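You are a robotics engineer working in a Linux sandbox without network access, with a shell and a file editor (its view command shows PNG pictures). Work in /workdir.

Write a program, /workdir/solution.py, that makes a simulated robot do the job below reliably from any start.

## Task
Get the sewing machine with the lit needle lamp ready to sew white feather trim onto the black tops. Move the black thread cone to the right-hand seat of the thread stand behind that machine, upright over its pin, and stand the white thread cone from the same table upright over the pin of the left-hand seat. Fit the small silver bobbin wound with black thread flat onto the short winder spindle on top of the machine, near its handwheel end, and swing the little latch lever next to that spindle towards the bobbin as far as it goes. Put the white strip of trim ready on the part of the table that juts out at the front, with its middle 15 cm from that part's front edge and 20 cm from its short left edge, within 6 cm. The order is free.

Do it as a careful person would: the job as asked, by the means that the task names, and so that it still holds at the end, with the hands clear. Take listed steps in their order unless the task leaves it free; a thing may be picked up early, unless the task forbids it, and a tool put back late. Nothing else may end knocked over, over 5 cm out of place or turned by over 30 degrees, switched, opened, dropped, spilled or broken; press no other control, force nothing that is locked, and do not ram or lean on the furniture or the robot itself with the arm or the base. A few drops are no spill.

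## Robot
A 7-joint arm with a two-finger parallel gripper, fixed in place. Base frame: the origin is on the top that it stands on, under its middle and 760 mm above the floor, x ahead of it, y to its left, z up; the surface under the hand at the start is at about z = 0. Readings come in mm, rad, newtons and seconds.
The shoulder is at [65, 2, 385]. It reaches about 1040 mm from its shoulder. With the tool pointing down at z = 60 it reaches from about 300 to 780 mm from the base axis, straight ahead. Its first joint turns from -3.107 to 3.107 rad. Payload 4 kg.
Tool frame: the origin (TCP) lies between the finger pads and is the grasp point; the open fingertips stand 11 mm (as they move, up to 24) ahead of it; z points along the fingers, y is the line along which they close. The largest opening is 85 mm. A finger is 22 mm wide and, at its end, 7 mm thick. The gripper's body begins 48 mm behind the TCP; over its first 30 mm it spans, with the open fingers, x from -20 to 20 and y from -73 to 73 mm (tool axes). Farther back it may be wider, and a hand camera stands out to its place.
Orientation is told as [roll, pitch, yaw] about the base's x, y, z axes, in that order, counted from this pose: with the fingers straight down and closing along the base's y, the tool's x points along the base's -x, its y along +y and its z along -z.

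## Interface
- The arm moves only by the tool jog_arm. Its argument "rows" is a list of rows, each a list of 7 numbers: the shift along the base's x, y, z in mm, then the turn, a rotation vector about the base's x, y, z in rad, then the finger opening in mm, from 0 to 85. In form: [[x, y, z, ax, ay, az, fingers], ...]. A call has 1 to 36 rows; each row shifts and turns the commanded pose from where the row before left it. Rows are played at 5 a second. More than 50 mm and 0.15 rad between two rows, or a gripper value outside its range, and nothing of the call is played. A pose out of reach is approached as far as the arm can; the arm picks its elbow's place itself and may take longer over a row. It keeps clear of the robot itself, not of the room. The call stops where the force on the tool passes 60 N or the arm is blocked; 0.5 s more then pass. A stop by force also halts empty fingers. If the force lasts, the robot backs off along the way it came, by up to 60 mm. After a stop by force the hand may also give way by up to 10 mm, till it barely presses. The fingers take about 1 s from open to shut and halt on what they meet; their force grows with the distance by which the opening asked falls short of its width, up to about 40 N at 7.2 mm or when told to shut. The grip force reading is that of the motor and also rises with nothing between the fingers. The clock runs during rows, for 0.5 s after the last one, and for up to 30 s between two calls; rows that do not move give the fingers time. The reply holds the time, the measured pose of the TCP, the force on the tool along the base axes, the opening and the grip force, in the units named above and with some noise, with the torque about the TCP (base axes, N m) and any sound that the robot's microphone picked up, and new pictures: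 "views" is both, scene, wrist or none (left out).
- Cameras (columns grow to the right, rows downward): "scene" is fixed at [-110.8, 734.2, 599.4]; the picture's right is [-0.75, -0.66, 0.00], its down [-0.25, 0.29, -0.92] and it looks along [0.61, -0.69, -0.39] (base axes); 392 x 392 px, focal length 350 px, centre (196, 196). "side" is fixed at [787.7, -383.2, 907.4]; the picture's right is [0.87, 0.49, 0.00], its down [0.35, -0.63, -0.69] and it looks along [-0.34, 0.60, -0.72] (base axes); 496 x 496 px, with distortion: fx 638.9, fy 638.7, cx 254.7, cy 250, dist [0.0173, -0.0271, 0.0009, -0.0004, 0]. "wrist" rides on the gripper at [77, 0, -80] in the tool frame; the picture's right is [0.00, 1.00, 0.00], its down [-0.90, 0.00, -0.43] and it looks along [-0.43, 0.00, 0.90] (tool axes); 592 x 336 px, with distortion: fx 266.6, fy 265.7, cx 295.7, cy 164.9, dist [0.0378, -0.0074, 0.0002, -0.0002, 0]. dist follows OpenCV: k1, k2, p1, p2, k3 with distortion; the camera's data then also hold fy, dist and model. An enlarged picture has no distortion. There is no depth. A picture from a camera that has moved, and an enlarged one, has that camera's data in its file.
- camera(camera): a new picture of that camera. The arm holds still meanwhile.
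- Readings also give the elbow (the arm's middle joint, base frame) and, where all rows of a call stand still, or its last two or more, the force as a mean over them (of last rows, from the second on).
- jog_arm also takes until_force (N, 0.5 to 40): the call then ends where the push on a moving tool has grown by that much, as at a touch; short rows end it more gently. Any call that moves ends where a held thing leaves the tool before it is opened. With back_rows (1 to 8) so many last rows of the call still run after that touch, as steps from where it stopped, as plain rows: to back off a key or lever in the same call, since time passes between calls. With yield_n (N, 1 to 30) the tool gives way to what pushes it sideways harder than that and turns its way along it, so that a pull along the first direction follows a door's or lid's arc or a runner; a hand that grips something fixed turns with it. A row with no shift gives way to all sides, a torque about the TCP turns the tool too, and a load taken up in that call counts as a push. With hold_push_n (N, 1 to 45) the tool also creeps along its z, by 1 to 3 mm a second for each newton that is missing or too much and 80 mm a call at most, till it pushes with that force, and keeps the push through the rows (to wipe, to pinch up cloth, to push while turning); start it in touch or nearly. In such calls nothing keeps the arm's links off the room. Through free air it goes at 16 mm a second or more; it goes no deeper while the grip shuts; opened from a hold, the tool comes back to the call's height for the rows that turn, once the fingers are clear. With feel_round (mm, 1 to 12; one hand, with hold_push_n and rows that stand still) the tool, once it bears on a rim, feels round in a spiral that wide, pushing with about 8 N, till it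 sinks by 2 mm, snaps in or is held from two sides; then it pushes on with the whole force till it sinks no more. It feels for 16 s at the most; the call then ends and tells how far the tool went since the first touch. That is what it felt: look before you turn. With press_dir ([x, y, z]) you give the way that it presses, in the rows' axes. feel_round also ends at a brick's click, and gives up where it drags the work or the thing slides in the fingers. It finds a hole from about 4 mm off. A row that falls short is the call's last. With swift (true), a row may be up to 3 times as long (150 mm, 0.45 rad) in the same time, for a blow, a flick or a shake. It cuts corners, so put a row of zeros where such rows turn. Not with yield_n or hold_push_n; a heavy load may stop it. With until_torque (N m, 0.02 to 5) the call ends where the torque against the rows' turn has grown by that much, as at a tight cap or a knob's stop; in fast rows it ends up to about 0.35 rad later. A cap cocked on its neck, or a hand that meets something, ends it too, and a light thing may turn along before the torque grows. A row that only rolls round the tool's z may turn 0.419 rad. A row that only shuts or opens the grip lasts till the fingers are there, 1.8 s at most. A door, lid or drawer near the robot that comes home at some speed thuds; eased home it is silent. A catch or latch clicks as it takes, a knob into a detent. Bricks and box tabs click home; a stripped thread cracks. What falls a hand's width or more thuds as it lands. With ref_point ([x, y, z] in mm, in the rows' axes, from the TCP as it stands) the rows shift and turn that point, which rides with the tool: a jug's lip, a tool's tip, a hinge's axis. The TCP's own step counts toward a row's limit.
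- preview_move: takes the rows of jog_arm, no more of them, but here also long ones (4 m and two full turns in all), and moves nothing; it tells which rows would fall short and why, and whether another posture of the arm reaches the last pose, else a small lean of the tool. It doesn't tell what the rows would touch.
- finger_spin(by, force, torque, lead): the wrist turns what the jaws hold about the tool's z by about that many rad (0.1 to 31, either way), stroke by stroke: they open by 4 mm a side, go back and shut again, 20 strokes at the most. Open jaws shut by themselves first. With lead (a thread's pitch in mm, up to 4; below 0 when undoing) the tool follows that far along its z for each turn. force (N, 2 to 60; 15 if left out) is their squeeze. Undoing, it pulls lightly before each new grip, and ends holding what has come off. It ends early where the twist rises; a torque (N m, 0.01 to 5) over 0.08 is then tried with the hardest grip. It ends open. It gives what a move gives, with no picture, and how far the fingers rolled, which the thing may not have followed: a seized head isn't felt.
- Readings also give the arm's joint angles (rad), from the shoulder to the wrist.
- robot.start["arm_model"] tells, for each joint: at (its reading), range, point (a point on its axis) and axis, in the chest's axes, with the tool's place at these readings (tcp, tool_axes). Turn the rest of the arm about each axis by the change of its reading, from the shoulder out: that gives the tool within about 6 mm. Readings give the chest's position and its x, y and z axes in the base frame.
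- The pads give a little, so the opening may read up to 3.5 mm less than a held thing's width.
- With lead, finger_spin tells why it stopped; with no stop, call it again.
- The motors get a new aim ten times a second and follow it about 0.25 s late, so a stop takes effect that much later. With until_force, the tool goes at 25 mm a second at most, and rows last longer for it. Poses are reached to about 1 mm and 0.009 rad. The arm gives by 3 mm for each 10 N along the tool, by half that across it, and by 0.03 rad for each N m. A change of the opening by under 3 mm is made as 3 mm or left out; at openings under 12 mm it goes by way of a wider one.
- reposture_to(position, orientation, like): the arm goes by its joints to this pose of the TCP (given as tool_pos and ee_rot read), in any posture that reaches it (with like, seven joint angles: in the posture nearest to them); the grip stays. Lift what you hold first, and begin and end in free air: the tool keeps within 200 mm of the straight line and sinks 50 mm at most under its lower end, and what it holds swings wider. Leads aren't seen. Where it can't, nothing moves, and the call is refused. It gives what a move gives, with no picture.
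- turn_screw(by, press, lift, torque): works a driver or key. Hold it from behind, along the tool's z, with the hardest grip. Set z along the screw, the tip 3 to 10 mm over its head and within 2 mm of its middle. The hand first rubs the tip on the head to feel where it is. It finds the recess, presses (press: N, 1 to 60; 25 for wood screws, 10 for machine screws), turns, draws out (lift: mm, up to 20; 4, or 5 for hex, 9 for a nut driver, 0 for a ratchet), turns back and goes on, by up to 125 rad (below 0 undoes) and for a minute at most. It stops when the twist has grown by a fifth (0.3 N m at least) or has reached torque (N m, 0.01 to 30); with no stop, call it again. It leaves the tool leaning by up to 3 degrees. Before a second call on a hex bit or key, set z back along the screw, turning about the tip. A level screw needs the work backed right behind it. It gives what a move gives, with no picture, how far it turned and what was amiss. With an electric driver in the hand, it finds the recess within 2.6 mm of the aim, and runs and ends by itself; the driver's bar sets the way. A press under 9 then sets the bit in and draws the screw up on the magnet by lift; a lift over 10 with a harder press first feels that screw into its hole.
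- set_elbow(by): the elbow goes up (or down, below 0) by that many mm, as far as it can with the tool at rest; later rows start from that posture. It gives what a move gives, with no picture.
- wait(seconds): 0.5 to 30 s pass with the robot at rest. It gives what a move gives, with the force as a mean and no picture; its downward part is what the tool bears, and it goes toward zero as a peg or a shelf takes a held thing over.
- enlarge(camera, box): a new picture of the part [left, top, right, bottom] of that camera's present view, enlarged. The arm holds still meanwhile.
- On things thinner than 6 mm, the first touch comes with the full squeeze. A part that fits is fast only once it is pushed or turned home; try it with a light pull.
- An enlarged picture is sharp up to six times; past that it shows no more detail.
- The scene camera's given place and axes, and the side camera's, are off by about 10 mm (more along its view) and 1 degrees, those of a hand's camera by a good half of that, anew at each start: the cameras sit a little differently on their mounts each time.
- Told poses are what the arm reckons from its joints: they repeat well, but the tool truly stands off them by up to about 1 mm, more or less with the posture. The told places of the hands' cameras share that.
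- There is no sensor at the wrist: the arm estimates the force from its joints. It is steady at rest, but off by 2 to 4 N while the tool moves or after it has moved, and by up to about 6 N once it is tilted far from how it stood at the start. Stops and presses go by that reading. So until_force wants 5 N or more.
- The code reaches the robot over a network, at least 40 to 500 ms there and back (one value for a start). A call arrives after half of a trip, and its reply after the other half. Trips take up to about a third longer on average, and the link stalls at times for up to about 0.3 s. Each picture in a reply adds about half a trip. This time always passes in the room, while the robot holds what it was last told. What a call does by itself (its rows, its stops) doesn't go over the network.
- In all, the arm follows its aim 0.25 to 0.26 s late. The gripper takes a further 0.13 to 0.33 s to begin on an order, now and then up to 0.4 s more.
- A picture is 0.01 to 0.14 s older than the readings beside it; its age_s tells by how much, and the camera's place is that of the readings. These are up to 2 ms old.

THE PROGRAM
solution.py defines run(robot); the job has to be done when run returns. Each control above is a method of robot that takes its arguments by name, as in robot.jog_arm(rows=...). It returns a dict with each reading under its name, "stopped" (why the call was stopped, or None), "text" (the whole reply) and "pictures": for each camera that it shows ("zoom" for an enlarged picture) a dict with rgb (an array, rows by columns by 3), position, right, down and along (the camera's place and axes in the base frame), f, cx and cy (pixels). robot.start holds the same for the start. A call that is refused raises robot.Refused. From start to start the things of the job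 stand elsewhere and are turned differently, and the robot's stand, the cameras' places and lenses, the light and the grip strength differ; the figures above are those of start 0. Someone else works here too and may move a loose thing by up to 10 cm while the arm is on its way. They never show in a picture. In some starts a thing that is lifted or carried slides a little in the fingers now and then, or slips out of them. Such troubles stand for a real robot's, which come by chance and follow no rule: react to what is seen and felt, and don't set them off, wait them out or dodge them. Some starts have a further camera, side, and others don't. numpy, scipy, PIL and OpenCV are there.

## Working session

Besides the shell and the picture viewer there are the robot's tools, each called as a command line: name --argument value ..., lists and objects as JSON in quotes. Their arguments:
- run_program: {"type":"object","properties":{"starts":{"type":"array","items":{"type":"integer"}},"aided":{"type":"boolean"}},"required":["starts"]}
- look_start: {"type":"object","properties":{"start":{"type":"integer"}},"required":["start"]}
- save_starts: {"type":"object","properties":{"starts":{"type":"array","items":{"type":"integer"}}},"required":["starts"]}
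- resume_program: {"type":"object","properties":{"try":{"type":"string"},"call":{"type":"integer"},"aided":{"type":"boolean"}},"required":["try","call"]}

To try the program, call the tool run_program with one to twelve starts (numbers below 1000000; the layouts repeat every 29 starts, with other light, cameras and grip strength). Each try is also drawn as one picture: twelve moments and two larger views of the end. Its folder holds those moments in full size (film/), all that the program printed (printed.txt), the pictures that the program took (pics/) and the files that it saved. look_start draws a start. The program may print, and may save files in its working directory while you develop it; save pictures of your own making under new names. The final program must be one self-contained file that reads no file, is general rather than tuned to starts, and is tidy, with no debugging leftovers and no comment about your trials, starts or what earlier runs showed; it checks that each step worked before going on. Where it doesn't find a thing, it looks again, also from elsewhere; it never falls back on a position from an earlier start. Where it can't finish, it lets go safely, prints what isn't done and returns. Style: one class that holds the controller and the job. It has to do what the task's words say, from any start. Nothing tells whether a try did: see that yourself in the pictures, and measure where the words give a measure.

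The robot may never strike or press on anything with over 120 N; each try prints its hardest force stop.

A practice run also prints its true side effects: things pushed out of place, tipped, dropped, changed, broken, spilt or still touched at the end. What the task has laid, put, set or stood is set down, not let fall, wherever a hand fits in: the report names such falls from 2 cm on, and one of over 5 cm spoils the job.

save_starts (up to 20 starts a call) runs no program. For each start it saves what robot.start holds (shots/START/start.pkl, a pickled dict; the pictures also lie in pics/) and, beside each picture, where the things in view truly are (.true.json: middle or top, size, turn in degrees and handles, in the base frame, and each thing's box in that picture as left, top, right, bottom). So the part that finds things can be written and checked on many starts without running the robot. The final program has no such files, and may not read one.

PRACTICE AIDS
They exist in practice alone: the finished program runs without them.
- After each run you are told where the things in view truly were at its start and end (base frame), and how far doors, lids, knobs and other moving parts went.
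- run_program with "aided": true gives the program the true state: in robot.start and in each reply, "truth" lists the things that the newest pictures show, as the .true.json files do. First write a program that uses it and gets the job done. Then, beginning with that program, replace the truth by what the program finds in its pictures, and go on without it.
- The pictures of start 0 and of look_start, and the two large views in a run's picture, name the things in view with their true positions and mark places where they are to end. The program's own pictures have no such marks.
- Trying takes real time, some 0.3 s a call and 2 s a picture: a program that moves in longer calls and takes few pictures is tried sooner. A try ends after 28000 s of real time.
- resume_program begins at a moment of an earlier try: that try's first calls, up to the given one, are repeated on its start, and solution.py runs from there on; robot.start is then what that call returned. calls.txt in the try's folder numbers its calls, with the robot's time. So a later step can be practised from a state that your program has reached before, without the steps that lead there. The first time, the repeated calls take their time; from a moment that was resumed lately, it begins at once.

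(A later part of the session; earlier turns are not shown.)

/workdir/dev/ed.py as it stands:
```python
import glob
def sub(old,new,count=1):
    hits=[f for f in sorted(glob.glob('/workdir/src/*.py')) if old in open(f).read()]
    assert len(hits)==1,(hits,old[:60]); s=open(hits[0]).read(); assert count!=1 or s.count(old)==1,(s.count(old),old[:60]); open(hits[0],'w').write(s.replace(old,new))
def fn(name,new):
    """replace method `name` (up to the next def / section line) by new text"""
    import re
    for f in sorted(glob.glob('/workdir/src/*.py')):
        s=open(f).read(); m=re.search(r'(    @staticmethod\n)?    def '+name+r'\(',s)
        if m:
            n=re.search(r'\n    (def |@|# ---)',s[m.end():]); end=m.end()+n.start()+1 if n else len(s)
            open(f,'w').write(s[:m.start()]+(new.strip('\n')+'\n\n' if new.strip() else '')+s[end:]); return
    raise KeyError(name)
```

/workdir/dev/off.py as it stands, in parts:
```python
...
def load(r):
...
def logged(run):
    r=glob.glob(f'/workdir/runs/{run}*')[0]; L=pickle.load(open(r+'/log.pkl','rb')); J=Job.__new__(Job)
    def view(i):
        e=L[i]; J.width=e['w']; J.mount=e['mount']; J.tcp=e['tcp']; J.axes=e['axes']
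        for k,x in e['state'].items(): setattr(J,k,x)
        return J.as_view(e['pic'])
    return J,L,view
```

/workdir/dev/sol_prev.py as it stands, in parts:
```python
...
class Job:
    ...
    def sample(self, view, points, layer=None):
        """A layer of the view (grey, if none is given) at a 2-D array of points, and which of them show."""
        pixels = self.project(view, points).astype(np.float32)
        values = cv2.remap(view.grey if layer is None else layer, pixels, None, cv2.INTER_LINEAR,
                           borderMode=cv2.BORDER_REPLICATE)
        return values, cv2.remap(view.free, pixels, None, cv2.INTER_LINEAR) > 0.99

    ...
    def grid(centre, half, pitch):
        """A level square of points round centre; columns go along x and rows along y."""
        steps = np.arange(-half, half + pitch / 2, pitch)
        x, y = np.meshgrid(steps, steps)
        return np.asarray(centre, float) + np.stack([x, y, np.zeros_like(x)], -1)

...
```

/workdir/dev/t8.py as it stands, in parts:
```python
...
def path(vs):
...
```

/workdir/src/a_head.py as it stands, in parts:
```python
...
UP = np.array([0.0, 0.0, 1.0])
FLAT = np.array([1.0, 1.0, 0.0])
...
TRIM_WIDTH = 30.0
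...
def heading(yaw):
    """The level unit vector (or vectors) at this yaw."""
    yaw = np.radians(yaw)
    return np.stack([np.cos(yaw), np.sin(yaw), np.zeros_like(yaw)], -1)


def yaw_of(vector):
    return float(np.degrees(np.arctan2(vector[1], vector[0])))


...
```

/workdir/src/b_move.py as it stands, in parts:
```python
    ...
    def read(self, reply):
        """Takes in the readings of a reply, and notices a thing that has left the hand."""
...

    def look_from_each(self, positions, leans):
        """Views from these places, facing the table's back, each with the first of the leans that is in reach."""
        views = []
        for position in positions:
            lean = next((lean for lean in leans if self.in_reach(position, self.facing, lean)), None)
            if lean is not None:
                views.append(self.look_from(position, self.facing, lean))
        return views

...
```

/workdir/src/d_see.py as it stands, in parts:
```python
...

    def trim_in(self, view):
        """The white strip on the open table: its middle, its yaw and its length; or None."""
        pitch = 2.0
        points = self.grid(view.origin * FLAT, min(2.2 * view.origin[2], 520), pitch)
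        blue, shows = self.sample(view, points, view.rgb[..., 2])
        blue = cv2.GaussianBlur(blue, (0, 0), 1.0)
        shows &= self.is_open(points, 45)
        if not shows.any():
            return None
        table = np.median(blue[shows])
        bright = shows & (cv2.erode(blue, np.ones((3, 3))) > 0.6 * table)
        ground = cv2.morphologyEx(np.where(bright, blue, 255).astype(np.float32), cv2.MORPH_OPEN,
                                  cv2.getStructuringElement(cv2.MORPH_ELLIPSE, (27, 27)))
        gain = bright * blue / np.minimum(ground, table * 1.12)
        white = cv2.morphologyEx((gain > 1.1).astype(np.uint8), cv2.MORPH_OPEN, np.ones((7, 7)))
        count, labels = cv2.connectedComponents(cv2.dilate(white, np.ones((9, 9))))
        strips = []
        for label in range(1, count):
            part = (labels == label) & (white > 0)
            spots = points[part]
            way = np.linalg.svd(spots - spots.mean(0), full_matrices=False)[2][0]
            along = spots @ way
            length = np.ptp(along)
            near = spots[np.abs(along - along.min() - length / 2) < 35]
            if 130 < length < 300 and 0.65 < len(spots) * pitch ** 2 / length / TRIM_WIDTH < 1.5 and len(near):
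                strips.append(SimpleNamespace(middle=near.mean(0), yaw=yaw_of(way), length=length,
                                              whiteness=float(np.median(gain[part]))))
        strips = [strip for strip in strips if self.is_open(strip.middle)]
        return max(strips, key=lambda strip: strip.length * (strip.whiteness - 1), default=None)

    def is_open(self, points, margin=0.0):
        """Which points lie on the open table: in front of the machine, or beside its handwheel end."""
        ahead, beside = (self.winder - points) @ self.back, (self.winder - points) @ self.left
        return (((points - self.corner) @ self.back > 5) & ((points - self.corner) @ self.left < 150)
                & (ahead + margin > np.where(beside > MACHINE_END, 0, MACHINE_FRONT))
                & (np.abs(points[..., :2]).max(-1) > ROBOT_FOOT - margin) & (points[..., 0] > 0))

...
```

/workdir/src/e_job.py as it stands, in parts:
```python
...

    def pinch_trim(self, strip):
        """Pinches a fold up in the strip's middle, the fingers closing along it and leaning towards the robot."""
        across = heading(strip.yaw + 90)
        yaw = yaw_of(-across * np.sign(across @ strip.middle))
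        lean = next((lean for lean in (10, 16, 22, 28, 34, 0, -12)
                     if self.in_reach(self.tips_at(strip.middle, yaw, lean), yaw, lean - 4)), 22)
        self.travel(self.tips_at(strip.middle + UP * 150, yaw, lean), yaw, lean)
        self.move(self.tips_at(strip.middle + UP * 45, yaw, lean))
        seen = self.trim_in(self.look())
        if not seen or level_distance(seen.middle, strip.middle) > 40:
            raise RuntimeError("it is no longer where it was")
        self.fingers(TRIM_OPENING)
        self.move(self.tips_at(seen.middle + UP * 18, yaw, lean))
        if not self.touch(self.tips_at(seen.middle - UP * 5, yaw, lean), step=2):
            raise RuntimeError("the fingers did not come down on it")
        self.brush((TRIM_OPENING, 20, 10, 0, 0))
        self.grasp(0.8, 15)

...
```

View /workdir/dev/b.png

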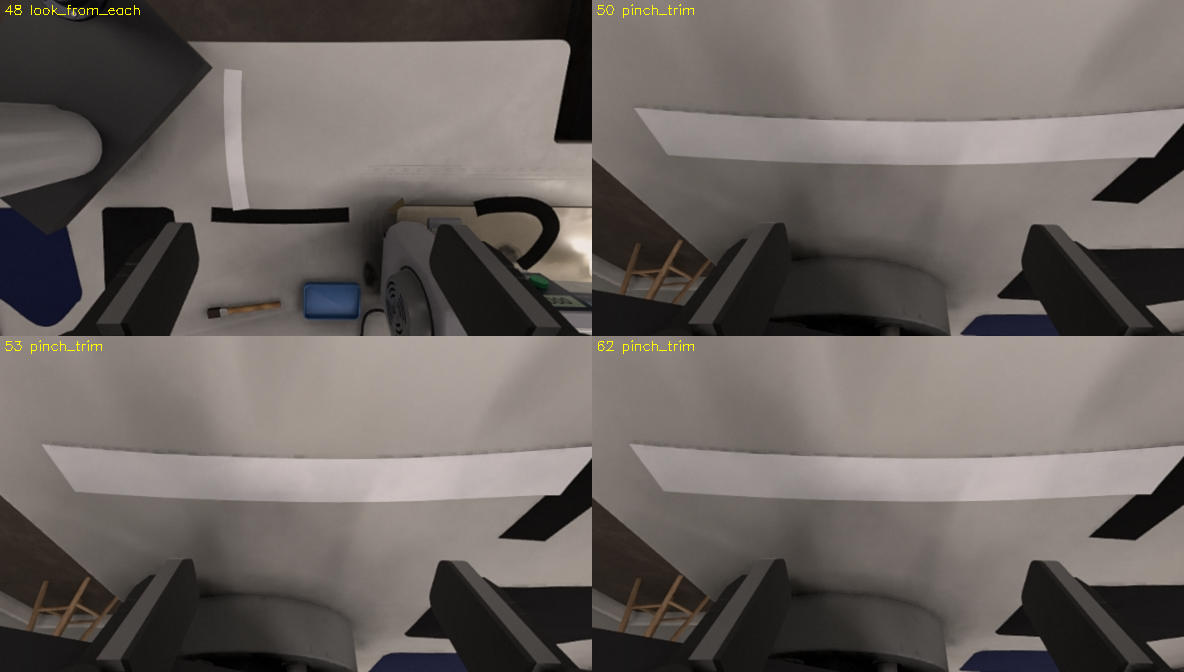

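```bash
cd /workdir && cat dev/off.py; cat > dev/t1.py <<'E'
import sys; sys.path.insert(0,'/workdir/dev')
from off import *
import cv2,numpy as np
tiles=[]
for run,i in (('037_start26',50),('037_start70',49),('037_start70',52),('037_start70',53),('037_start70',58)):
    J,L,V=logged(run); v=V(i); self=J; view=v
    pitch=2.0
    points = self.grid(view.origin * [1,1,0], min(2.2 * view.origin[2], 520), pitch)
    blue, shows = self.sample(view, points, view.rgb[..., 2])
    blue = cv2.GaussianBlur(blue, (0, 0), 1.0)
    shows &= self.is_open(points, 45)
    table = np.median(blue[shows])
    bright = shows & (cv2.erode(blue, np.ones((3, 3))) > 0.6 * table)
    ground = cv2.morphologyEx(np.where(bright, blue, 255).astype(np.float32), cv2.MORPH_OPEN, cv2.getStructuringElement(cv2.MORPH_ELLIPSE, (27, 27)))
    gain = bright * blue / np.minimum(ground, table * 1.12)
    a=np.vstack([cv2.resize(blue*shows,(300,300)),cv2.resize(np.clip((gain-1)*600,0,255).astype(np.float32),(300,300)),cv2.resize((gain>1.1).astype(np.float32)*255,(300,300))])
    tiles.append(a)
cv2.imwrite('/workdir/dev/a.png',np.hstack(tiles))
E
python dev/t1.py
```

```text
import pickle,glob,numpy as np,cv2,time,os,re
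np.set_printoptions(precision=2,suppress=True,linewidth=170)
src=''.join(open(f).read() for f in sorted(glob.glob('/workdir/src/[a-y]_*.py')))
exec(compile(src,'src','exec'))
RUNS=['010_start12']+['011_start%d'%s for s in (1,2,4,6,7,41)]
def load(r):
    L=pickle.load(open(f'/workdir/runs/{r}/log.pkl','rb')); J=Job.__new__(Job); J.mount=np.zeros(6)
    J.tip_length=lambda w=None: 11+13*(1-(J.width/85)**2.6)
    Vs={}
    for e in L:
        if e['cam']!='wrist': continue
        J.width=e['w'] or 0; v=J.as_view(e['pic']); v.truth=e['truth']; v.e=e; Vs.setdefault(e['tag'],[]).append(v)
    T={}
    for e in L:
        for t in e['truth'] or []:
            if t['name']=='winder spindle' and 'top' not in t: continue
            T.setdefault(t['name'],t)
    return J,Vs,T
def logged(run):
    r=glob.glob(f'/workdir/runs/{run}*')[0]; L=pickle.load(open(r+'/log.pkl','rb')); J=Job.__new__(Job)
    def view(i):
        e=L[i]; J.width=e['w']; J.mount=e['mount']; J.tcp=e['tcp']; J.axes=e['axes']
        for k,x in e['state'].items(): setattr(J,k,x)
        return J.as_view(e['pic'])
    return J,L,view[ WARN:0@1.218] global loadsave.cpp:1063 imwrite_ Unsupported depth image for selected encoder is fallbacked to CV_8U.
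```

View /workdir/dev/a.png

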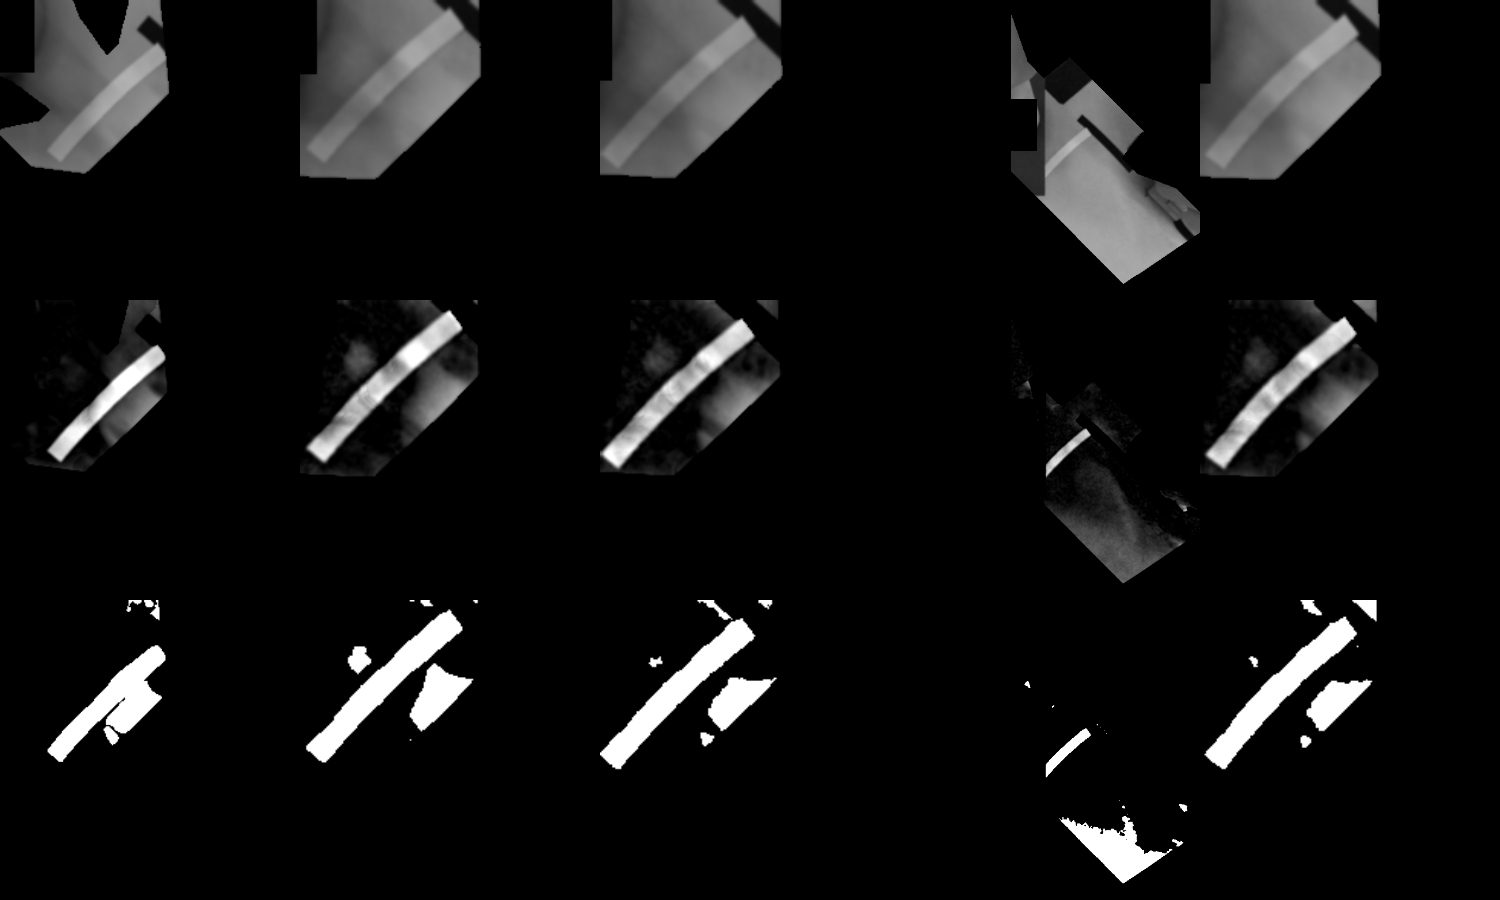

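```bash
cd /workdir/dev && cp ../src/d_see.py d_see_old.py.txt && python - <<'E'
from ed import *
fn('trim_in','''    def trim_in(self, view):
        """The white strip on the open table, known by its two sharp edges: its middle, yaw and length; or None."""
        pitch = 2.0
        points = self.grid(view.origin * FLAT, min(2.2 * view.origin[2], 520), pitch)
        blue, shows = self.sample(view, points, view.rgb[..., 2])
        shade = np.log(cv2.GaussianBlur(blue, (0, 0), 0.7) + 5)
        offsets = self.grid(np.zeros(3), TRIM_WIDTH, pitch)

        def step_down(outward):
            beyond = offsets @ outward - TRIM_WIDTH / 2
            inner, outer = ((np.abs(offsets @ np.cross(UP, outward)) < 9) & (np.abs(beyond - at) < 2) for at in (-5, 5))
            return cv2.filter2D(shade, -1, inner / inner.sum() - outer / outer.sum())

        steps = np.max([np.minimum(step_down(way), step_down(-way)) for way in heading(np.arange(0.0, 180.0, 15.0))], 0)
        shows = (cv2.erode(shows.astype(np.uint8), np.ones((15, 15))) > 0) & self.is_open(points, 45)
        spine = shows & (steps > 0.13) & (steps < 0.6)
        count, labels = cv2.connectedComponents(cv2.dilate(spine.astype(np.uint8), np.ones((9, 9))))
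        strips = []
        for label in range(1, count):
            spots = points[spine & (labels == label)]
            way = np.linalg.svd(spots - spots.mean(0), full_matrices=False)[2][0]
            along = spots @ way
            near = spots[np.abs(along - (along.min() + along.max()) / 2) < 25]
            if 100 < np.ptp(along) < 300 and len(near) and self.is_open(near.mean(0)):
                strips.append(SimpleNamespace(middle=near.mean(0), yaw=yaw_of(way), length=np.ptp(along)))
        return max(strips, key=lambda strip: strip.length, default=None)
''')
E
cat > t2.py <<'E'
import sys; sys.path.insert(0,'/workdir/dev')
from off import *
import textwrap,multiprocessing as mp
cv2.setNumThreads(1)
s=open('/workdir/dev/d_see_old.py.txt').read(); a=s.index('    def trim_in'); b=s.index('    def is_open'); exec(textwrap.dedent(s[a:b]).replace('def trim_in','def old_trim'))
def go(r):
    out=[]
    try: J,L,V=logged(r)
    except Exception as e: return out
    for i,e in enumerate(L):
        if e.get('tag') not in('look_from_each','pinch_trim') or 'state' not in e or e['state'].get('winder') is None or not np.any(e['mount']): continue
        v=V(i); t=time.process_time(); n=J.trim_in(v); t=time.process_time()-t; o=old_trim(J,v)
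        out.append((r,i,e['tag'],n and (n.middle,n.yaw,n.length),o and (o.middle,o.yaw,o.length),t,J.winder))
    return out
runs=[os.path.basename(os.path.dirname(p)) for p in sorted(glob.glob('/workdir/runs/*/log.pkl'))]
R=sum(mp.Pool(4).map(go,runs),[]); pickle.dump(R,open('/workdir/dev/t2.pkl','wb'))
both=[x for x in R if x[3] and x[4]]
print(len(R),'both',len(both),'none',sum(not x[3] and not x[4] for x in R),'time',max(x[5] for x in R))
f=lambda s: s and (np.round(s[0][:2]).tolist(),round(s[1]%180),round(s[2]))
for x in R:
    if bool(x[3])!=bool(x[4]) or (x[3] and np.linalg.norm(x[3][0]-x[4][0])>9): print(x[0],x[1],x[2][:5],'new',f(x[3]),'old',f(x[4]))
E
nproc; python t2.py 2>&1 | tail -90
```

```text
2
034_start22 49 pinch new None old ([242.0, 173.0], 136, 256)
034_start23 22 look_ new ([190.0, 156.0], 135, 202) old ([197.0, 149.0], 135, 222)
034_start23 29 look_ new ([195.0, 151.0], 135, 215) old ([202.0, 144.0], 136, 238)
034_start23 45 look_ new ([194.0, 152.0], 135, 215) old ([203.0, 143.0], 136, 239)
034_start23 46 pinch new None old ([209.0, 138.0], 136, 255)
034_start24 22 look_ new ([190.0, 159.0], 135, 199) old ([197.0, 152.0], 135, 221)
034_start24 29 look_ new ([192.0, 156.0], 135, 209) old ([199.0, 149.0], 135, 231)
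034_start24 34 look_ new ([184.0, 166.0], 134, 181) old ([190.0, 159.0], 135, 204)
034_start24 44 look_ new ([195.0, 154.0], 135, 215) old ([204.0, 146.0], 136, 242)
034_start25 21 look_ new ([225.0, 197.0], 135, 194) old ([231.0, 190.0], 135, 216)
034_start25 31 look_ new ([227.0, 195.0], 135, 201) old ([234.0, 188.0], 135, 223)
034_start25 47 look_ new ([234.0, 187.0], 135, 219) old ([243.0, 179.0], 136, 248)
034_start25 48 pinch new None old ([245.0, 175.0], 136, 255)
034_start27 22 look_ new ([194.0, 155.0], 135, 209) old ([201.0, 148.0], 135, 229)
034_start27 29 look_ new ([198.0, 150.0], 135, 218) old ([205.0, 143.0], 135, 240)
034_start27 45 look_ new ([200.0, 150.0], 135, 221) old ([208.0, 143.0], 136, 243)
034_start27 46 pinch new None old ([212.0, 140.0], 135, 255)
034_start28 22 look_ new ([191.0, 157.0], 135, 206) old ([198.0, 150.0], 135, 226)
034_start28 33 look_ new ([193.0, 156.0], 135, 212) old ([200.0, 149.0], 135, 232)
034_start28 49 look_ new ([200.0, 149.0], 135, 226) old ([206.0, 142.0], 136, 249)
034_start28 50 pinch new None old ([208.0, 140.0], 136, 255)
037_start26 22 look_ new ([191.0, 156.0], 135, 205) old ([198.0, 149.0], 135, 225)
037_start26 24 look_ new ([216.0, 132.0], 136, 249) old ([207.0, 140.0], 136, 250)
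037_start26 25 look_ new ([215.0, 132.0], 136, 246) old ([207.0, 140.0], 136, 252)
037_start26 49 look_ new ([196.0, 152.0], 135, 218) old ([205.0, 143.0], 136, 242)
037_start26 50 pinch new ([202.0, 145.0], 135, 255) old None
037_start26 51 look_ new ([198.0, 150.0], 136, 299) old ([208.0, 141.0], 136, 250)
037_start26 53 pinch new ([203.0, 144.0], 135, 259) old None
037_start26 54 look_ new ([198.0, 150.0], 136, 297) old ([208.0, 140.0], 136, 250)
037_start26 56 pinch new ([202.0, 145.0], 135, 256) old None
037_start26 57 look_ new ([198.0, 150.0], 136, 299) old ([208.0, 140.0], 136, 250)
037_start26 59 pinch new ([203.0, 145.0], 135, 256) old None
037_start26 60 look_ new ([596.0, 336.0], 39, 107) old ([208.0, 140.0], 136, 250)
037_start26 62 pinch new ([203.0, 144.0], 135, 256) old None
037_start3 29 look_ new ([196.0, 146.0], 135, 225) old ([204.0, 139.0], 136, 246)
037_start3 44 look_ new ([196.0, 147.0], 135, 221) old ([203.0, 140.0], 136, 243)
037_start3 58 look_ new ([196.0, 146.0], 135, 225) old ([203.0, 140.0], 136, 246)
037_start3 64 look_ new ([233.0, 111.0], 138, 188) old ([224.0, 120.0], 137, 197)
037_start3 66 look_ new ([234.0, 110.0], 138, 187) old ([225.0, 119.0], 137, 194)
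037_start3 72 look_ new ([196.0, 146.0], 135, 223) old ([204.0, 139.0], 136, 247)
037_start3 78 look_ new ([233.0, 111.0], 138, 194) old ([223.0, 120.0], 137, 201)
037_start3 86 look_ new ([234.0, 112.0], 137, 191) old ([224.0, 120.0], 137, 200)
037_start3 91 look_ new ([198.0, 145.0], 135, 228) old ([205.0, 138.0], 136, 248)
037_start3 105 look_ new None old ([202.0, 141.0], 136, 242)
037_start3 106 pinch new None old ([208.0, 137.0], 136, 255)
037_start33 29 look_ new ([196.0, 146.0], 135, 225) old ([204.0, 139.0], 136, 246)
037_start33 44 look_ new ([196.0, 147.0], 135, 221) old ([203.0, 140.0], 136, 243)
037_start33 58 look_ new ([196.0, 146.0], 135, 225) old ([203.0, 140.0], 136, 246)
037_start33 64 look_ new ([233.0, 111.0], 138, 188) old ([224.0, 120.0], 137, 197)
037_start33 66 look_ new ([234.0, 110.0], 138, 187) old ([225.0, 119.0], 137, 194)
037_start33 72 look_ new ([196.0, 146.0], 135, 223) old ([204.0, 139.0], 136, 247)
037_start33 78 look_ new ([233.0, 111.0], 138, 194) old ([223.0, 120.0], 137, 201)
037_start33 86 look_ new ([234.0, 112.0], 137, 191) old ([224.0, 120.0], 137, 200)
037_start33 91 look_ new ([198.0, 145.0], 135, 228) old ([205.0, 138.0], 136, 248)
037_start33 105 look_ new None old ([202.0, 141.0], 136, 242)
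037_start33 106 pinch new None old ([208.0, 137.0], 136, 255)
037_start47 28 look_ new ([232.0, 190.0], 135, 212) old ([238.0, 183.0], 135, 233)
037_start47 44 look_ new ([233.0, 189.0], 135, 214) old ([239.0, 182.0], 136, 235)
037_start47 45 pinch new None old ([246.0, 177.0], 136, 255)
037_start50 22 look_ new ([196.0, 153.0], 135, 212) old ([203.0, 147.0], 136, 233)
037_start50 29 look_ new ([196.0, 152.0], 135, 212) old ([204.0, 145.0], 135, 235)
037_start50 44 look_ new ([203.0, 148.0], 135, 229) old ([209.0, 141.0], 136, 251)
037_start50 45 pinch new None old ([217.0, 143.0], 140, 255)
037_start50 47 look_ new None old ([457.0, 408.0], 48, 252)
037_start58 22 look_ new ([195.0, 154.0], 135, 212) old ([202.0, 146.0], 136, 232)
037_start58 29 look_ new ([199.0, 150.0], 135, 221) old ([206.0, 143.0], 135, 243)
037_start58 34 look_ new ([185.0, 163.0], 134, 181) old ([192.0, 156.0], 134, 204)
037_start58 44 look_ new ([199.0, 150.0], 135, 223) old ([206.0, 143.0], 136, 245)
037_start58 45 pinch new None old ([209.0, 140.0], 136, 255)
037_start65 22 look_ new ([197.0, 154.0], 135, 216) old ([204.0, 147.0], 136, 236)
037_start65 29 look_ new ([198.0, 153.0], 135, 218) old ([205.0, 146.0], 136, 238)
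037_start65 47 pinch new None old ([210.0, 141.0], 136, 253)
037_start70 25 look_ new ([144.0, 135.0], 136, 242) old ([166.0, 112.0], 135, 218)
037_start70 32 look_ new ([145.0, 133.0], 137, 244) old ([166.0, 112.0], 135, 229)
037_start70 48 look_ new ([151.0, 127.0], 135, 260) old ([176.0, 102.0], 136, 238)
037_start70 49 pinch new ([180.0, 97.0], 136, 273) old None
037_start70 52 pinch new ([182.0, 96.0], 136, 298) old ([184.0, 110.0], 144, 254)
037_start70 55 pinch new ([181.0, 96.0], 136, 297) old ([183.0, 107.0], 144, 254)
037_start70 58 pinch new ([184.0, 92.0], 135, 296) old None
037_start70 61 pinch new ([183.0, 92.0], 135, 289) old ([213.0, 102.0], 141, 293)
037_start71 22 look_ new ([227.0, 188.0], 135, 209) old ([234.0, 182.0], 136, 231)
037_start71 29 look_ new ([230.0, 185.0], 135, 216) old ([237.0, 178.0], 135, 239)
037_start71 48 look_ new ([227.0, 187.0], 135, 209) old ([235.0, 181.0], 136, 231)
037_start71 54 look_ new ([227.0, 189.0], 135, 206) old ([233.0, 182.0], 135, 228)
037_start71 64 look_ new ([234.0, 182.0], 135, 225) old ([241.0, 174.0], 136, 251)
037_start71 65 pinch new None old ([243.0, 175.0], 136, 255)
037_start79 22 look_ new ([190.0, 157.0], 135, 202) old ([196.0, 150.0], 135, 222)
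037_start79 29 look_ new ([193.0, 153.0], 135, 212) old ([200.0, 146.0], 135, 233)
037_start79 56 look_ new ([194.0, 153.0], 135, 211) old ([200.0, 147.0], 136, 233)
037_start79 57 pinch new None old ([208.0, 140.0], 136, 256)
```

```bash
cd /workdir && cat > dev/t1.py <<'E'
import sys; sys.path.insert(0,'/workdir/dev')
from off import *
import inspect,textwrap
s=open('/workdir/src/d_see.py').read(); a=s.index('    def trim_in'); b=s.index('        strips = []',a)
exec(textwrap.dedent(s[a:b]).replace('def trim_in','def maps')+'    return locals()\n')
tiles=[]
for arg in sys.argv[1:]:
    run,i=arg.split(':'); J,L,V=logged(run); v=V(int(i)); m=maps(J,v)
    n=m['blue'].shape[0]; ys,xs=np.nonzero(m['shows']); c=(slice(max(ys.min()-10,0),ys.max()+10),slice(max(xs.min()-10,0),xs.max()+10))
    r=lambda x: cv2.resize(np.clip(x[c],0,255).astype(np.uint8),(330,330),interpolation=cv2.INTER_AREA)
    tiles.append(np.vstack([r(m['blue']),np.maximum(r(m['steps']*m['shows']*300),r(m['spine']*255.))]))
cv2.imwrite('/workdir/dev/a.png',np.hstack(tiles))
E
python dev/t1.py 037_start79:57 037_start26:60 037_start70:52 037_start50:47 037_start33:105
```

```text
(no output)
```

View /workdir/dev/a.png

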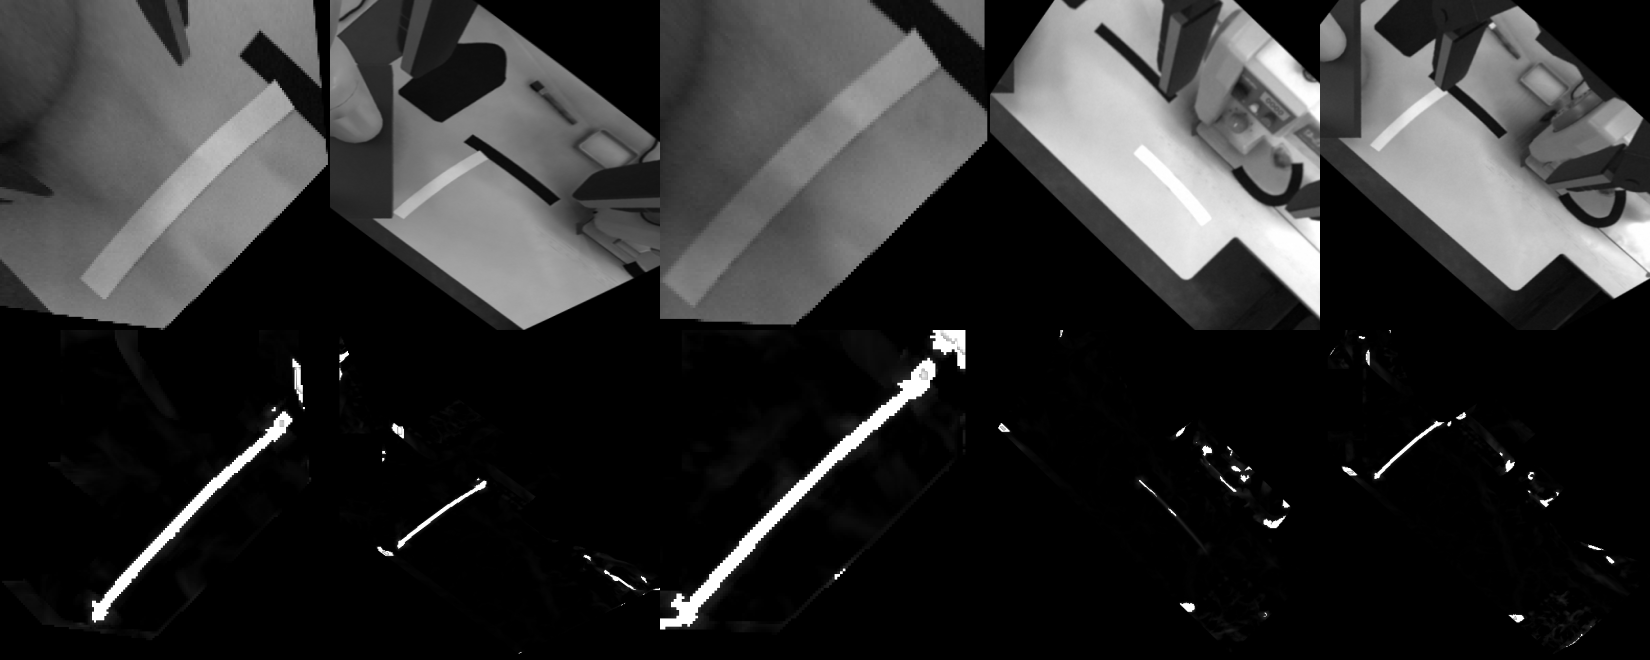

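```bash
cd /workdir/dev && python - <<'E'
from ed import *
fn('trim_in','''    def trim_in(self, view):
        """The white strip on the open table, known by its two sharp edges: its middle, yaw and length; or None."""
        pitch = 2.0
        points = self.grid(view.origin * FLAT, min(2.2 * view.origin[2], 520), pitch)
        blue, shows = self.sample(view, points, view.rgb[..., 2])
        shade = np.log(cv2.GaussianBlur(blue, (0, 0), 0.7) + 5)
        dark = cv2.dilate(shade, np.ones((9, 9))) - shade > 0.7
        known = cv2.erode((shows & ~dark).astype(np.float32), np.ones((5, 5)))
        offsets = self.grid(np.zeros(3), TRIM_WIDTH + 4, pitch)

        def sharp_drop(outward):
            """By how much it gets darker half a width away, less the slope that a soft shadow would have there."""
            beyond, aside = offsets @ outward - TRIM_WIDTH / 2, np.abs(offsets @ np.cross(UP, outward))
            bands = [(aside < 9) & (np.abs(beyond - at) < 2) for at in (-11, -5, 5, 11)]
            kernel = sum(weight * band / band.sum() for weight, band in zip((-5 / 6, 11 / 6, -11 / 6, 5 / 6), bands))
            return cv2.filter2D(shade, -1, kernel) * (cv2.filter2D(known, -1, sum(bands) / np.sum(bands)) > 0.99)

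        drop = np.max([np.minimum(sharp_drop(way), sharp_drop(-way)) for way in heading(np.arange(0.0, 180, 15))], 0)
        spine = (drop > 0.04) & (drop > 0.6 * cv2.dilate(drop, np.ones((15, 15)))) & self.is_open(points, 45)
        count, labels = cv2.connectedComponents(cv2.dilate(spine.astype(np.uint8), np.ones((5, 5))))
        strips = []
        for label in range(1, count):
            part = spine & (labels == label)
            spots = points[part]
            way = np.linalg.svd(spots - spots.mean(0), full_matrices=False)[2][0]
            along = spots @ way
            near = spots[np.abs(along - (along.min() + along.max()) / 2) < 25]
            if 100 < np.ptp(along) < 300 and len(near) and self.is_open(near.mean(0)):
                strips.append(SimpleNamespace(middle=near.mean(0), yaw=yaw_of(way), length=np.ptp(along),
                                              weight=drop[part].sum(), med=np.median(drop[part])))
        return max(strips, key=lambda strip: strip.weight, default=None)
''')
E
sed -i "s/m\['steps'\]/m['drop']/" t1.py; cd ..; python dev/t1.py 037_start79:57 037_start26:60 037_start70:52 037_start50:47 037_start33:105; cd dev
python - <<'E'
s=open('t2.py').read()
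s=s.replace("n and (n.middle,n.yaw,n.length)","n and (n.middle,n.yaw,n.length,n.med)").replace("mp.Pool(4)","mp.Pool(2)")
s=s[:s.index("for x in R:\n    if bool")]+'''
print('med',np.percentile([x[3][3] for x in R if x[3]],[0,1,5,25,50,95]))
print('diff',np.percentile([np.linalg.norm(x[3][0]-x[4][0]) for x in both],[50,90,95,99]))
for x in R:
    if bool(x[3])!=bool(x[4]) or (x[3] and np.linalg.norm(x[3][0]-x[4][0])>(9 if x[2][0]=='p' else 20)): print(x[0],x[1],x[2][:1],'new',f(x[3]),x[3] and round(float(x[3][3]),2),'old',f(x[4]))
'''
s=s.replace("glob.glob('/workdir/runs/*/log.pkl'))]","glob.glob('/workdir/runs/*/log.pkl'))]; runs=[r+'/' for r in runs]")
open('t2.py','w').write(s)
s=open('off.py').read().replace("r=glob.glob(f'/workdir/runs/{run}*')[0]","r=sorted(glob.glob(f'/workdir/runs/{run}*'.replace('/*','')))[0]"); open('off.py','w').write(s)
E
python t2.py 2>&1 | tail -60
```

```text
529 both 420 none 93 time 0.811241706
med [0.05 0.07 0.19 0.23 0.25 0.27]
diff [  6.28   9.51  13.88 282.6 ]
022_start10/ 30 l new ([613.0, 666.0], 37, 128) 0.17 old ([203.0, 146.0], 135, 231)
022_start10/ 42 l new ([628.0, 695.0], 146, 131) 0.18 old ([458.0, 408.0], 46, 242)
022_start14/ 57 l new ([250.0, 104.0], 139, 109) 0.23 old None
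023_start14/ 63 l new ([610.0, 672.0], 74, 134) 0.1 old ([478.0, 403.0], 20, 272)
023_start14/ 64 l new ([414.0, 391.0], 34, 137) 0.22 old ([473.0, 401.0], 23, 261)
023_start14/ 65 l new ([413.0, 391.0], 34, 136) 0.23 old ([474.0, 402.0], 21, 267)
023_start14/ 66 l new ([413.0, 391.0], 34, 136) 0.22 old ([474.0, 403.0], 24, 260)
024_start14/ 0 l new ([414.0, 391.0], 34, 139) 0.22 old ([482.0, 395.0], 21, 272)
024_start14/ 1 l new ([413.0, 391.0], 34, 138) 0.22 old ([478.0, 399.0], 20, 264)
024_start14/ 2 l new ([403.0, 383.0], 33, 110) 0.22 old ([584.0, 483.0], 15, 168)
024_start14/ 3 l new ([416.0, 392.0], 34, 141) 0.21 old None
024_start14/ 4 l new ([414.0, 391.0], 34, 138) 0.22 old ([477.0, 402.0], 20, 278)
025_start14/ 0 l new ([415.0, 391.0], 34, 140) 0.22 old ([483.0, 392.0], 21, 272)
025_start14/ 1 l new ([413.0, 391.0], 34, 139) 0.22 old ([477.0, 400.0], 20, 263)
025_start14/ 5 l new ([415.0, 391.0], 34, 138) 0.21 old ([479.0, 398.0], 21, 274)
025_start14/ 6 l new ([414.0, 391.0], 34, 138) 0.22 old ([474.0, 404.0], 22, 267)
026_start14/ 0 l new ([415.0, 391.0], 34, 140) 0.23 old ([479.0, 400.0], 22, 273)
026_start14/ 1 l new ([413.0, 390.0], 34, 138) 0.22 old ([476.0, 401.0], 22, 265)
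031_start13/ 8 l new ([780.0, 556.0], 43, 113) 0.05 old None
031_start13/ 14 l new ([787.0, 558.0], 43, 115) 0.07 old None
031_start13/ 22 l new ([782.0, 558.0], 42, 108) 0.05 old None
031_start13/ 30 l new ([786.0, 556.0], 41, 112) 0.07 old None
031_start13/ 40 l new ([785.0, 557.0], 42, 112) 0.07 old None
031_start13/ 48 l new ([786.0, 559.0], 42, 111) 0.05 old None
032_start13/ 14 l new ([787.0, 557.0], 41, 112) 0.07 old None
037_start26/ 50 p new ([201.0, 145.0], 135, 226) 0.29 old None
037_start26/ 53 p new ([200.0, 146.0], 135, 228) 0.28 old None
037_start26/ 56 p new ([201.0, 145.0], 135, 226) 0.29 old None
037_start26/ 59 p new ([201.0, 145.0], 135, 226) 0.29 old None
037_start26/ 62 p new ([200.0, 146.0], 135, 228) 0.29 old None
037_start50/ 45 p new ([205.0, 143.0], 136, 232) 0.27 old ([217.0, 143.0], 140, 255)
037_start65/ 29 l new ([603.0, 673.0], 140, 129) 0.16 old ([205.0, 146.0], 136, 238)
037_start70/ 48 l new ([559.0, 627.0], 145, 131) 0.18 old ([176.0, 102.0], 136, 238)
037_start70/ 49 p new ([169.0, 107.0], 136, 232) 0.29 old None
037_start70/ 52 p new ([169.0, 107.0], 136, 229) 0.28 old ([184.0, 110.0], 144, 254)
037_start70/ 55 p new ([169.0, 108.0], 136, 233) 0.29 old ([183.0, 107.0], 144, 254)
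037_start70/ 58 p new ([171.0, 105.0], 134, 226) 0.28 old None
037_start70/ 61 p new ([171.0, 104.0], 134, 225) 0.28 old ([213.0, 102.0], 141, 293)
037_start79/ 57 p new ([201.0, 145.0], 136, 233) 0.29 old ([208.0, 140.0], 136, 256)
```

View /workdir/dev/a.png

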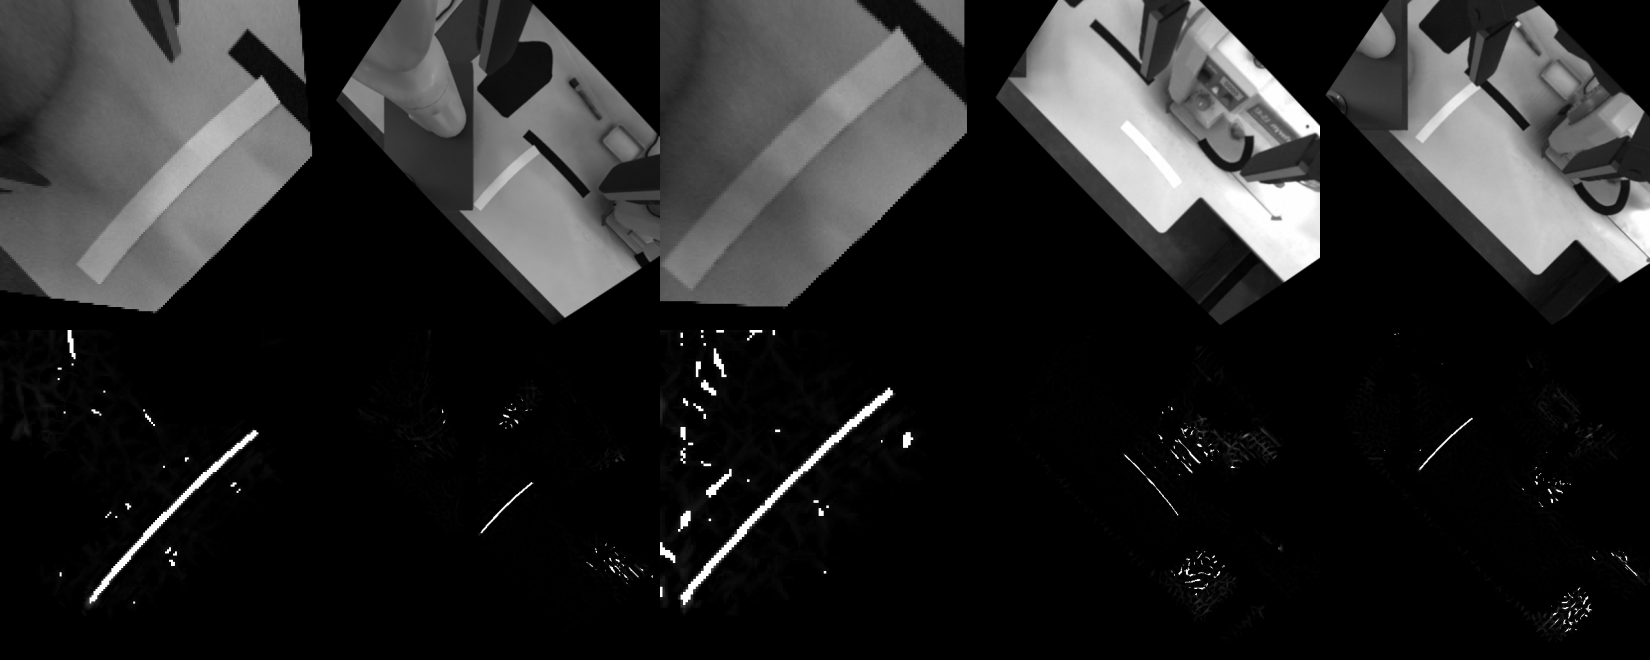

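```bash
cd /workdir/dev && python - <<'E'
from ed import *
sub('''        dark = cv2.dilate(shade, np.ones((9, 9))) - shade > 0.7
        known = cv2.erode((shows & ~dark).astype(np.float32), np.ones((5, 5)))
''','''        dark = (cv2.dilate(shade, np.ones((9, 9))) - shade > 0.7) | (blue < 0.4 * np.percentile(view.rgb[..., 2], 70))
        known = cv2.erode((shows & ~dark).astype(np.float32), np.ones((5, 5)))
''')
sub("if 100 < np.ptp(along) < 300","if 120 < np.ptp(along) < 300")
E
python t2.py 2>&1 | grep -v start14 | tail -60; python - <<'E'
import pickle,numpy as np
R=pickle.load(open('/workdir/dev/t2.pkl','rb'))
for x in sorted([x for x in R if x[3]],key=lambda x:x[3][3])[:12]: print(x[0],x[1],x[2][:1],x[3][0].round(),round(x[3][2]),round(float(x[3][3]),3))
print('short');
for x in sorted([x for x in R if x[3] and x[2][0]=='p'],key=lambda x:x[3][2])[:6]: print(x[0],x[1],x[2][:1],x[3][0].round(),round(x[3][2]),round(float(x[3][3]),3))
print(sum(x[2][0]=='p' for x in R),sum(x[2][0]=='p' and not x[3] for x in R))
E
```

```text
529 both 418 none 101 time 0.7478804750000023
med [0.11 0.18 0.2  0.24 0.25 0.27]
diff [ 6.26  9.18 11.64 64.55]
022_start11/ 39 l new None None old ([287.0, 137.0], 140, 136)
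037_start26/ 50 p new ([201.0, 145.0], 135, 226) 0.29 old None
037_start26/ 53 p new ([200.0, 146.0], 135, 228) 0.28 old None
037_start26/ 56 p new ([201.0, 145.0], 135, 226) 0.29 old None
037_start26/ 59 p new ([201.0, 145.0], 135, 226) 0.29 old None
037_start26/ 62 p new ([200.0, 146.0], 135, 228) 0.29 old None
037_start50/ 45 p new ([205.0, 143.0], 136, 232) 0.27 old ([217.0, 143.0], 140, 255)
037_start70/ 49 p new ([169.0, 107.0], 136, 232) 0.29 old None
037_start70/ 52 p new ([169.0, 107.0], 136, 229) 0.28 old ([184.0, 110.0], 144, 254)
037_start70/ 55 p new ([169.0, 108.0], 136, 233) 0.29 old ([183.0, 107.0], 144, 254)
037_start70/ 58 p new ([171.0, 105.0], 134, 226) 0.28 old None
037_start70/ 61 p new ([171.0, 104.0], 134, 225) 0.28 old ([213.0, 102.0], 141, 293)
037_start79/ 57 p new ([201.0, 145.0], 136, 233) 0.29 old ([208.0, 140.0], 136, 256)
037_start50/ 47 l [457. 407.   0.] 248 0.107
034_start21/ 47 l [448. 409.   0.] 231 0.12
037_start50/ 46 l [456. 406.   0.] 245 0.163
034_start21/ 48 l [447. 408.   0.] 229 0.165
023_start19/ 45 l [443. 399.   0.] 236 0.182
022_start10/ 43 l [458. 407.   0.] 232 0.185
022_start10/ 42 l [460. 409.   0.] 233 0.185
023_start19/ 46 l [442. 399.   0.] 237 0.185
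034_start14/ 50 l [449. 411.   0.] 233 0.192
034_start24/ 46 l [451. 420.   0.] 242 0.193
037_start65/ 48 l [451. 408.   0.] 239 0.194
037_start33/ 107 l [444. 404.   0.] 239 0.195
short
037_start70/ 61 p [171. 104.   0.] 225 0.284
037_start26/ 59 p [201. 145.   0.] 226 0.292
037_start26/ 56 p [201. 145.   0.] 226 0.288
037_start26/ 50 p [201. 145.   0.] 226 0.291
037_start70/ 58 p [171. 105.   0.] 226 0.278
037_start26/ 53 p [200. 146.   0.] 228 0.284
27 0
```

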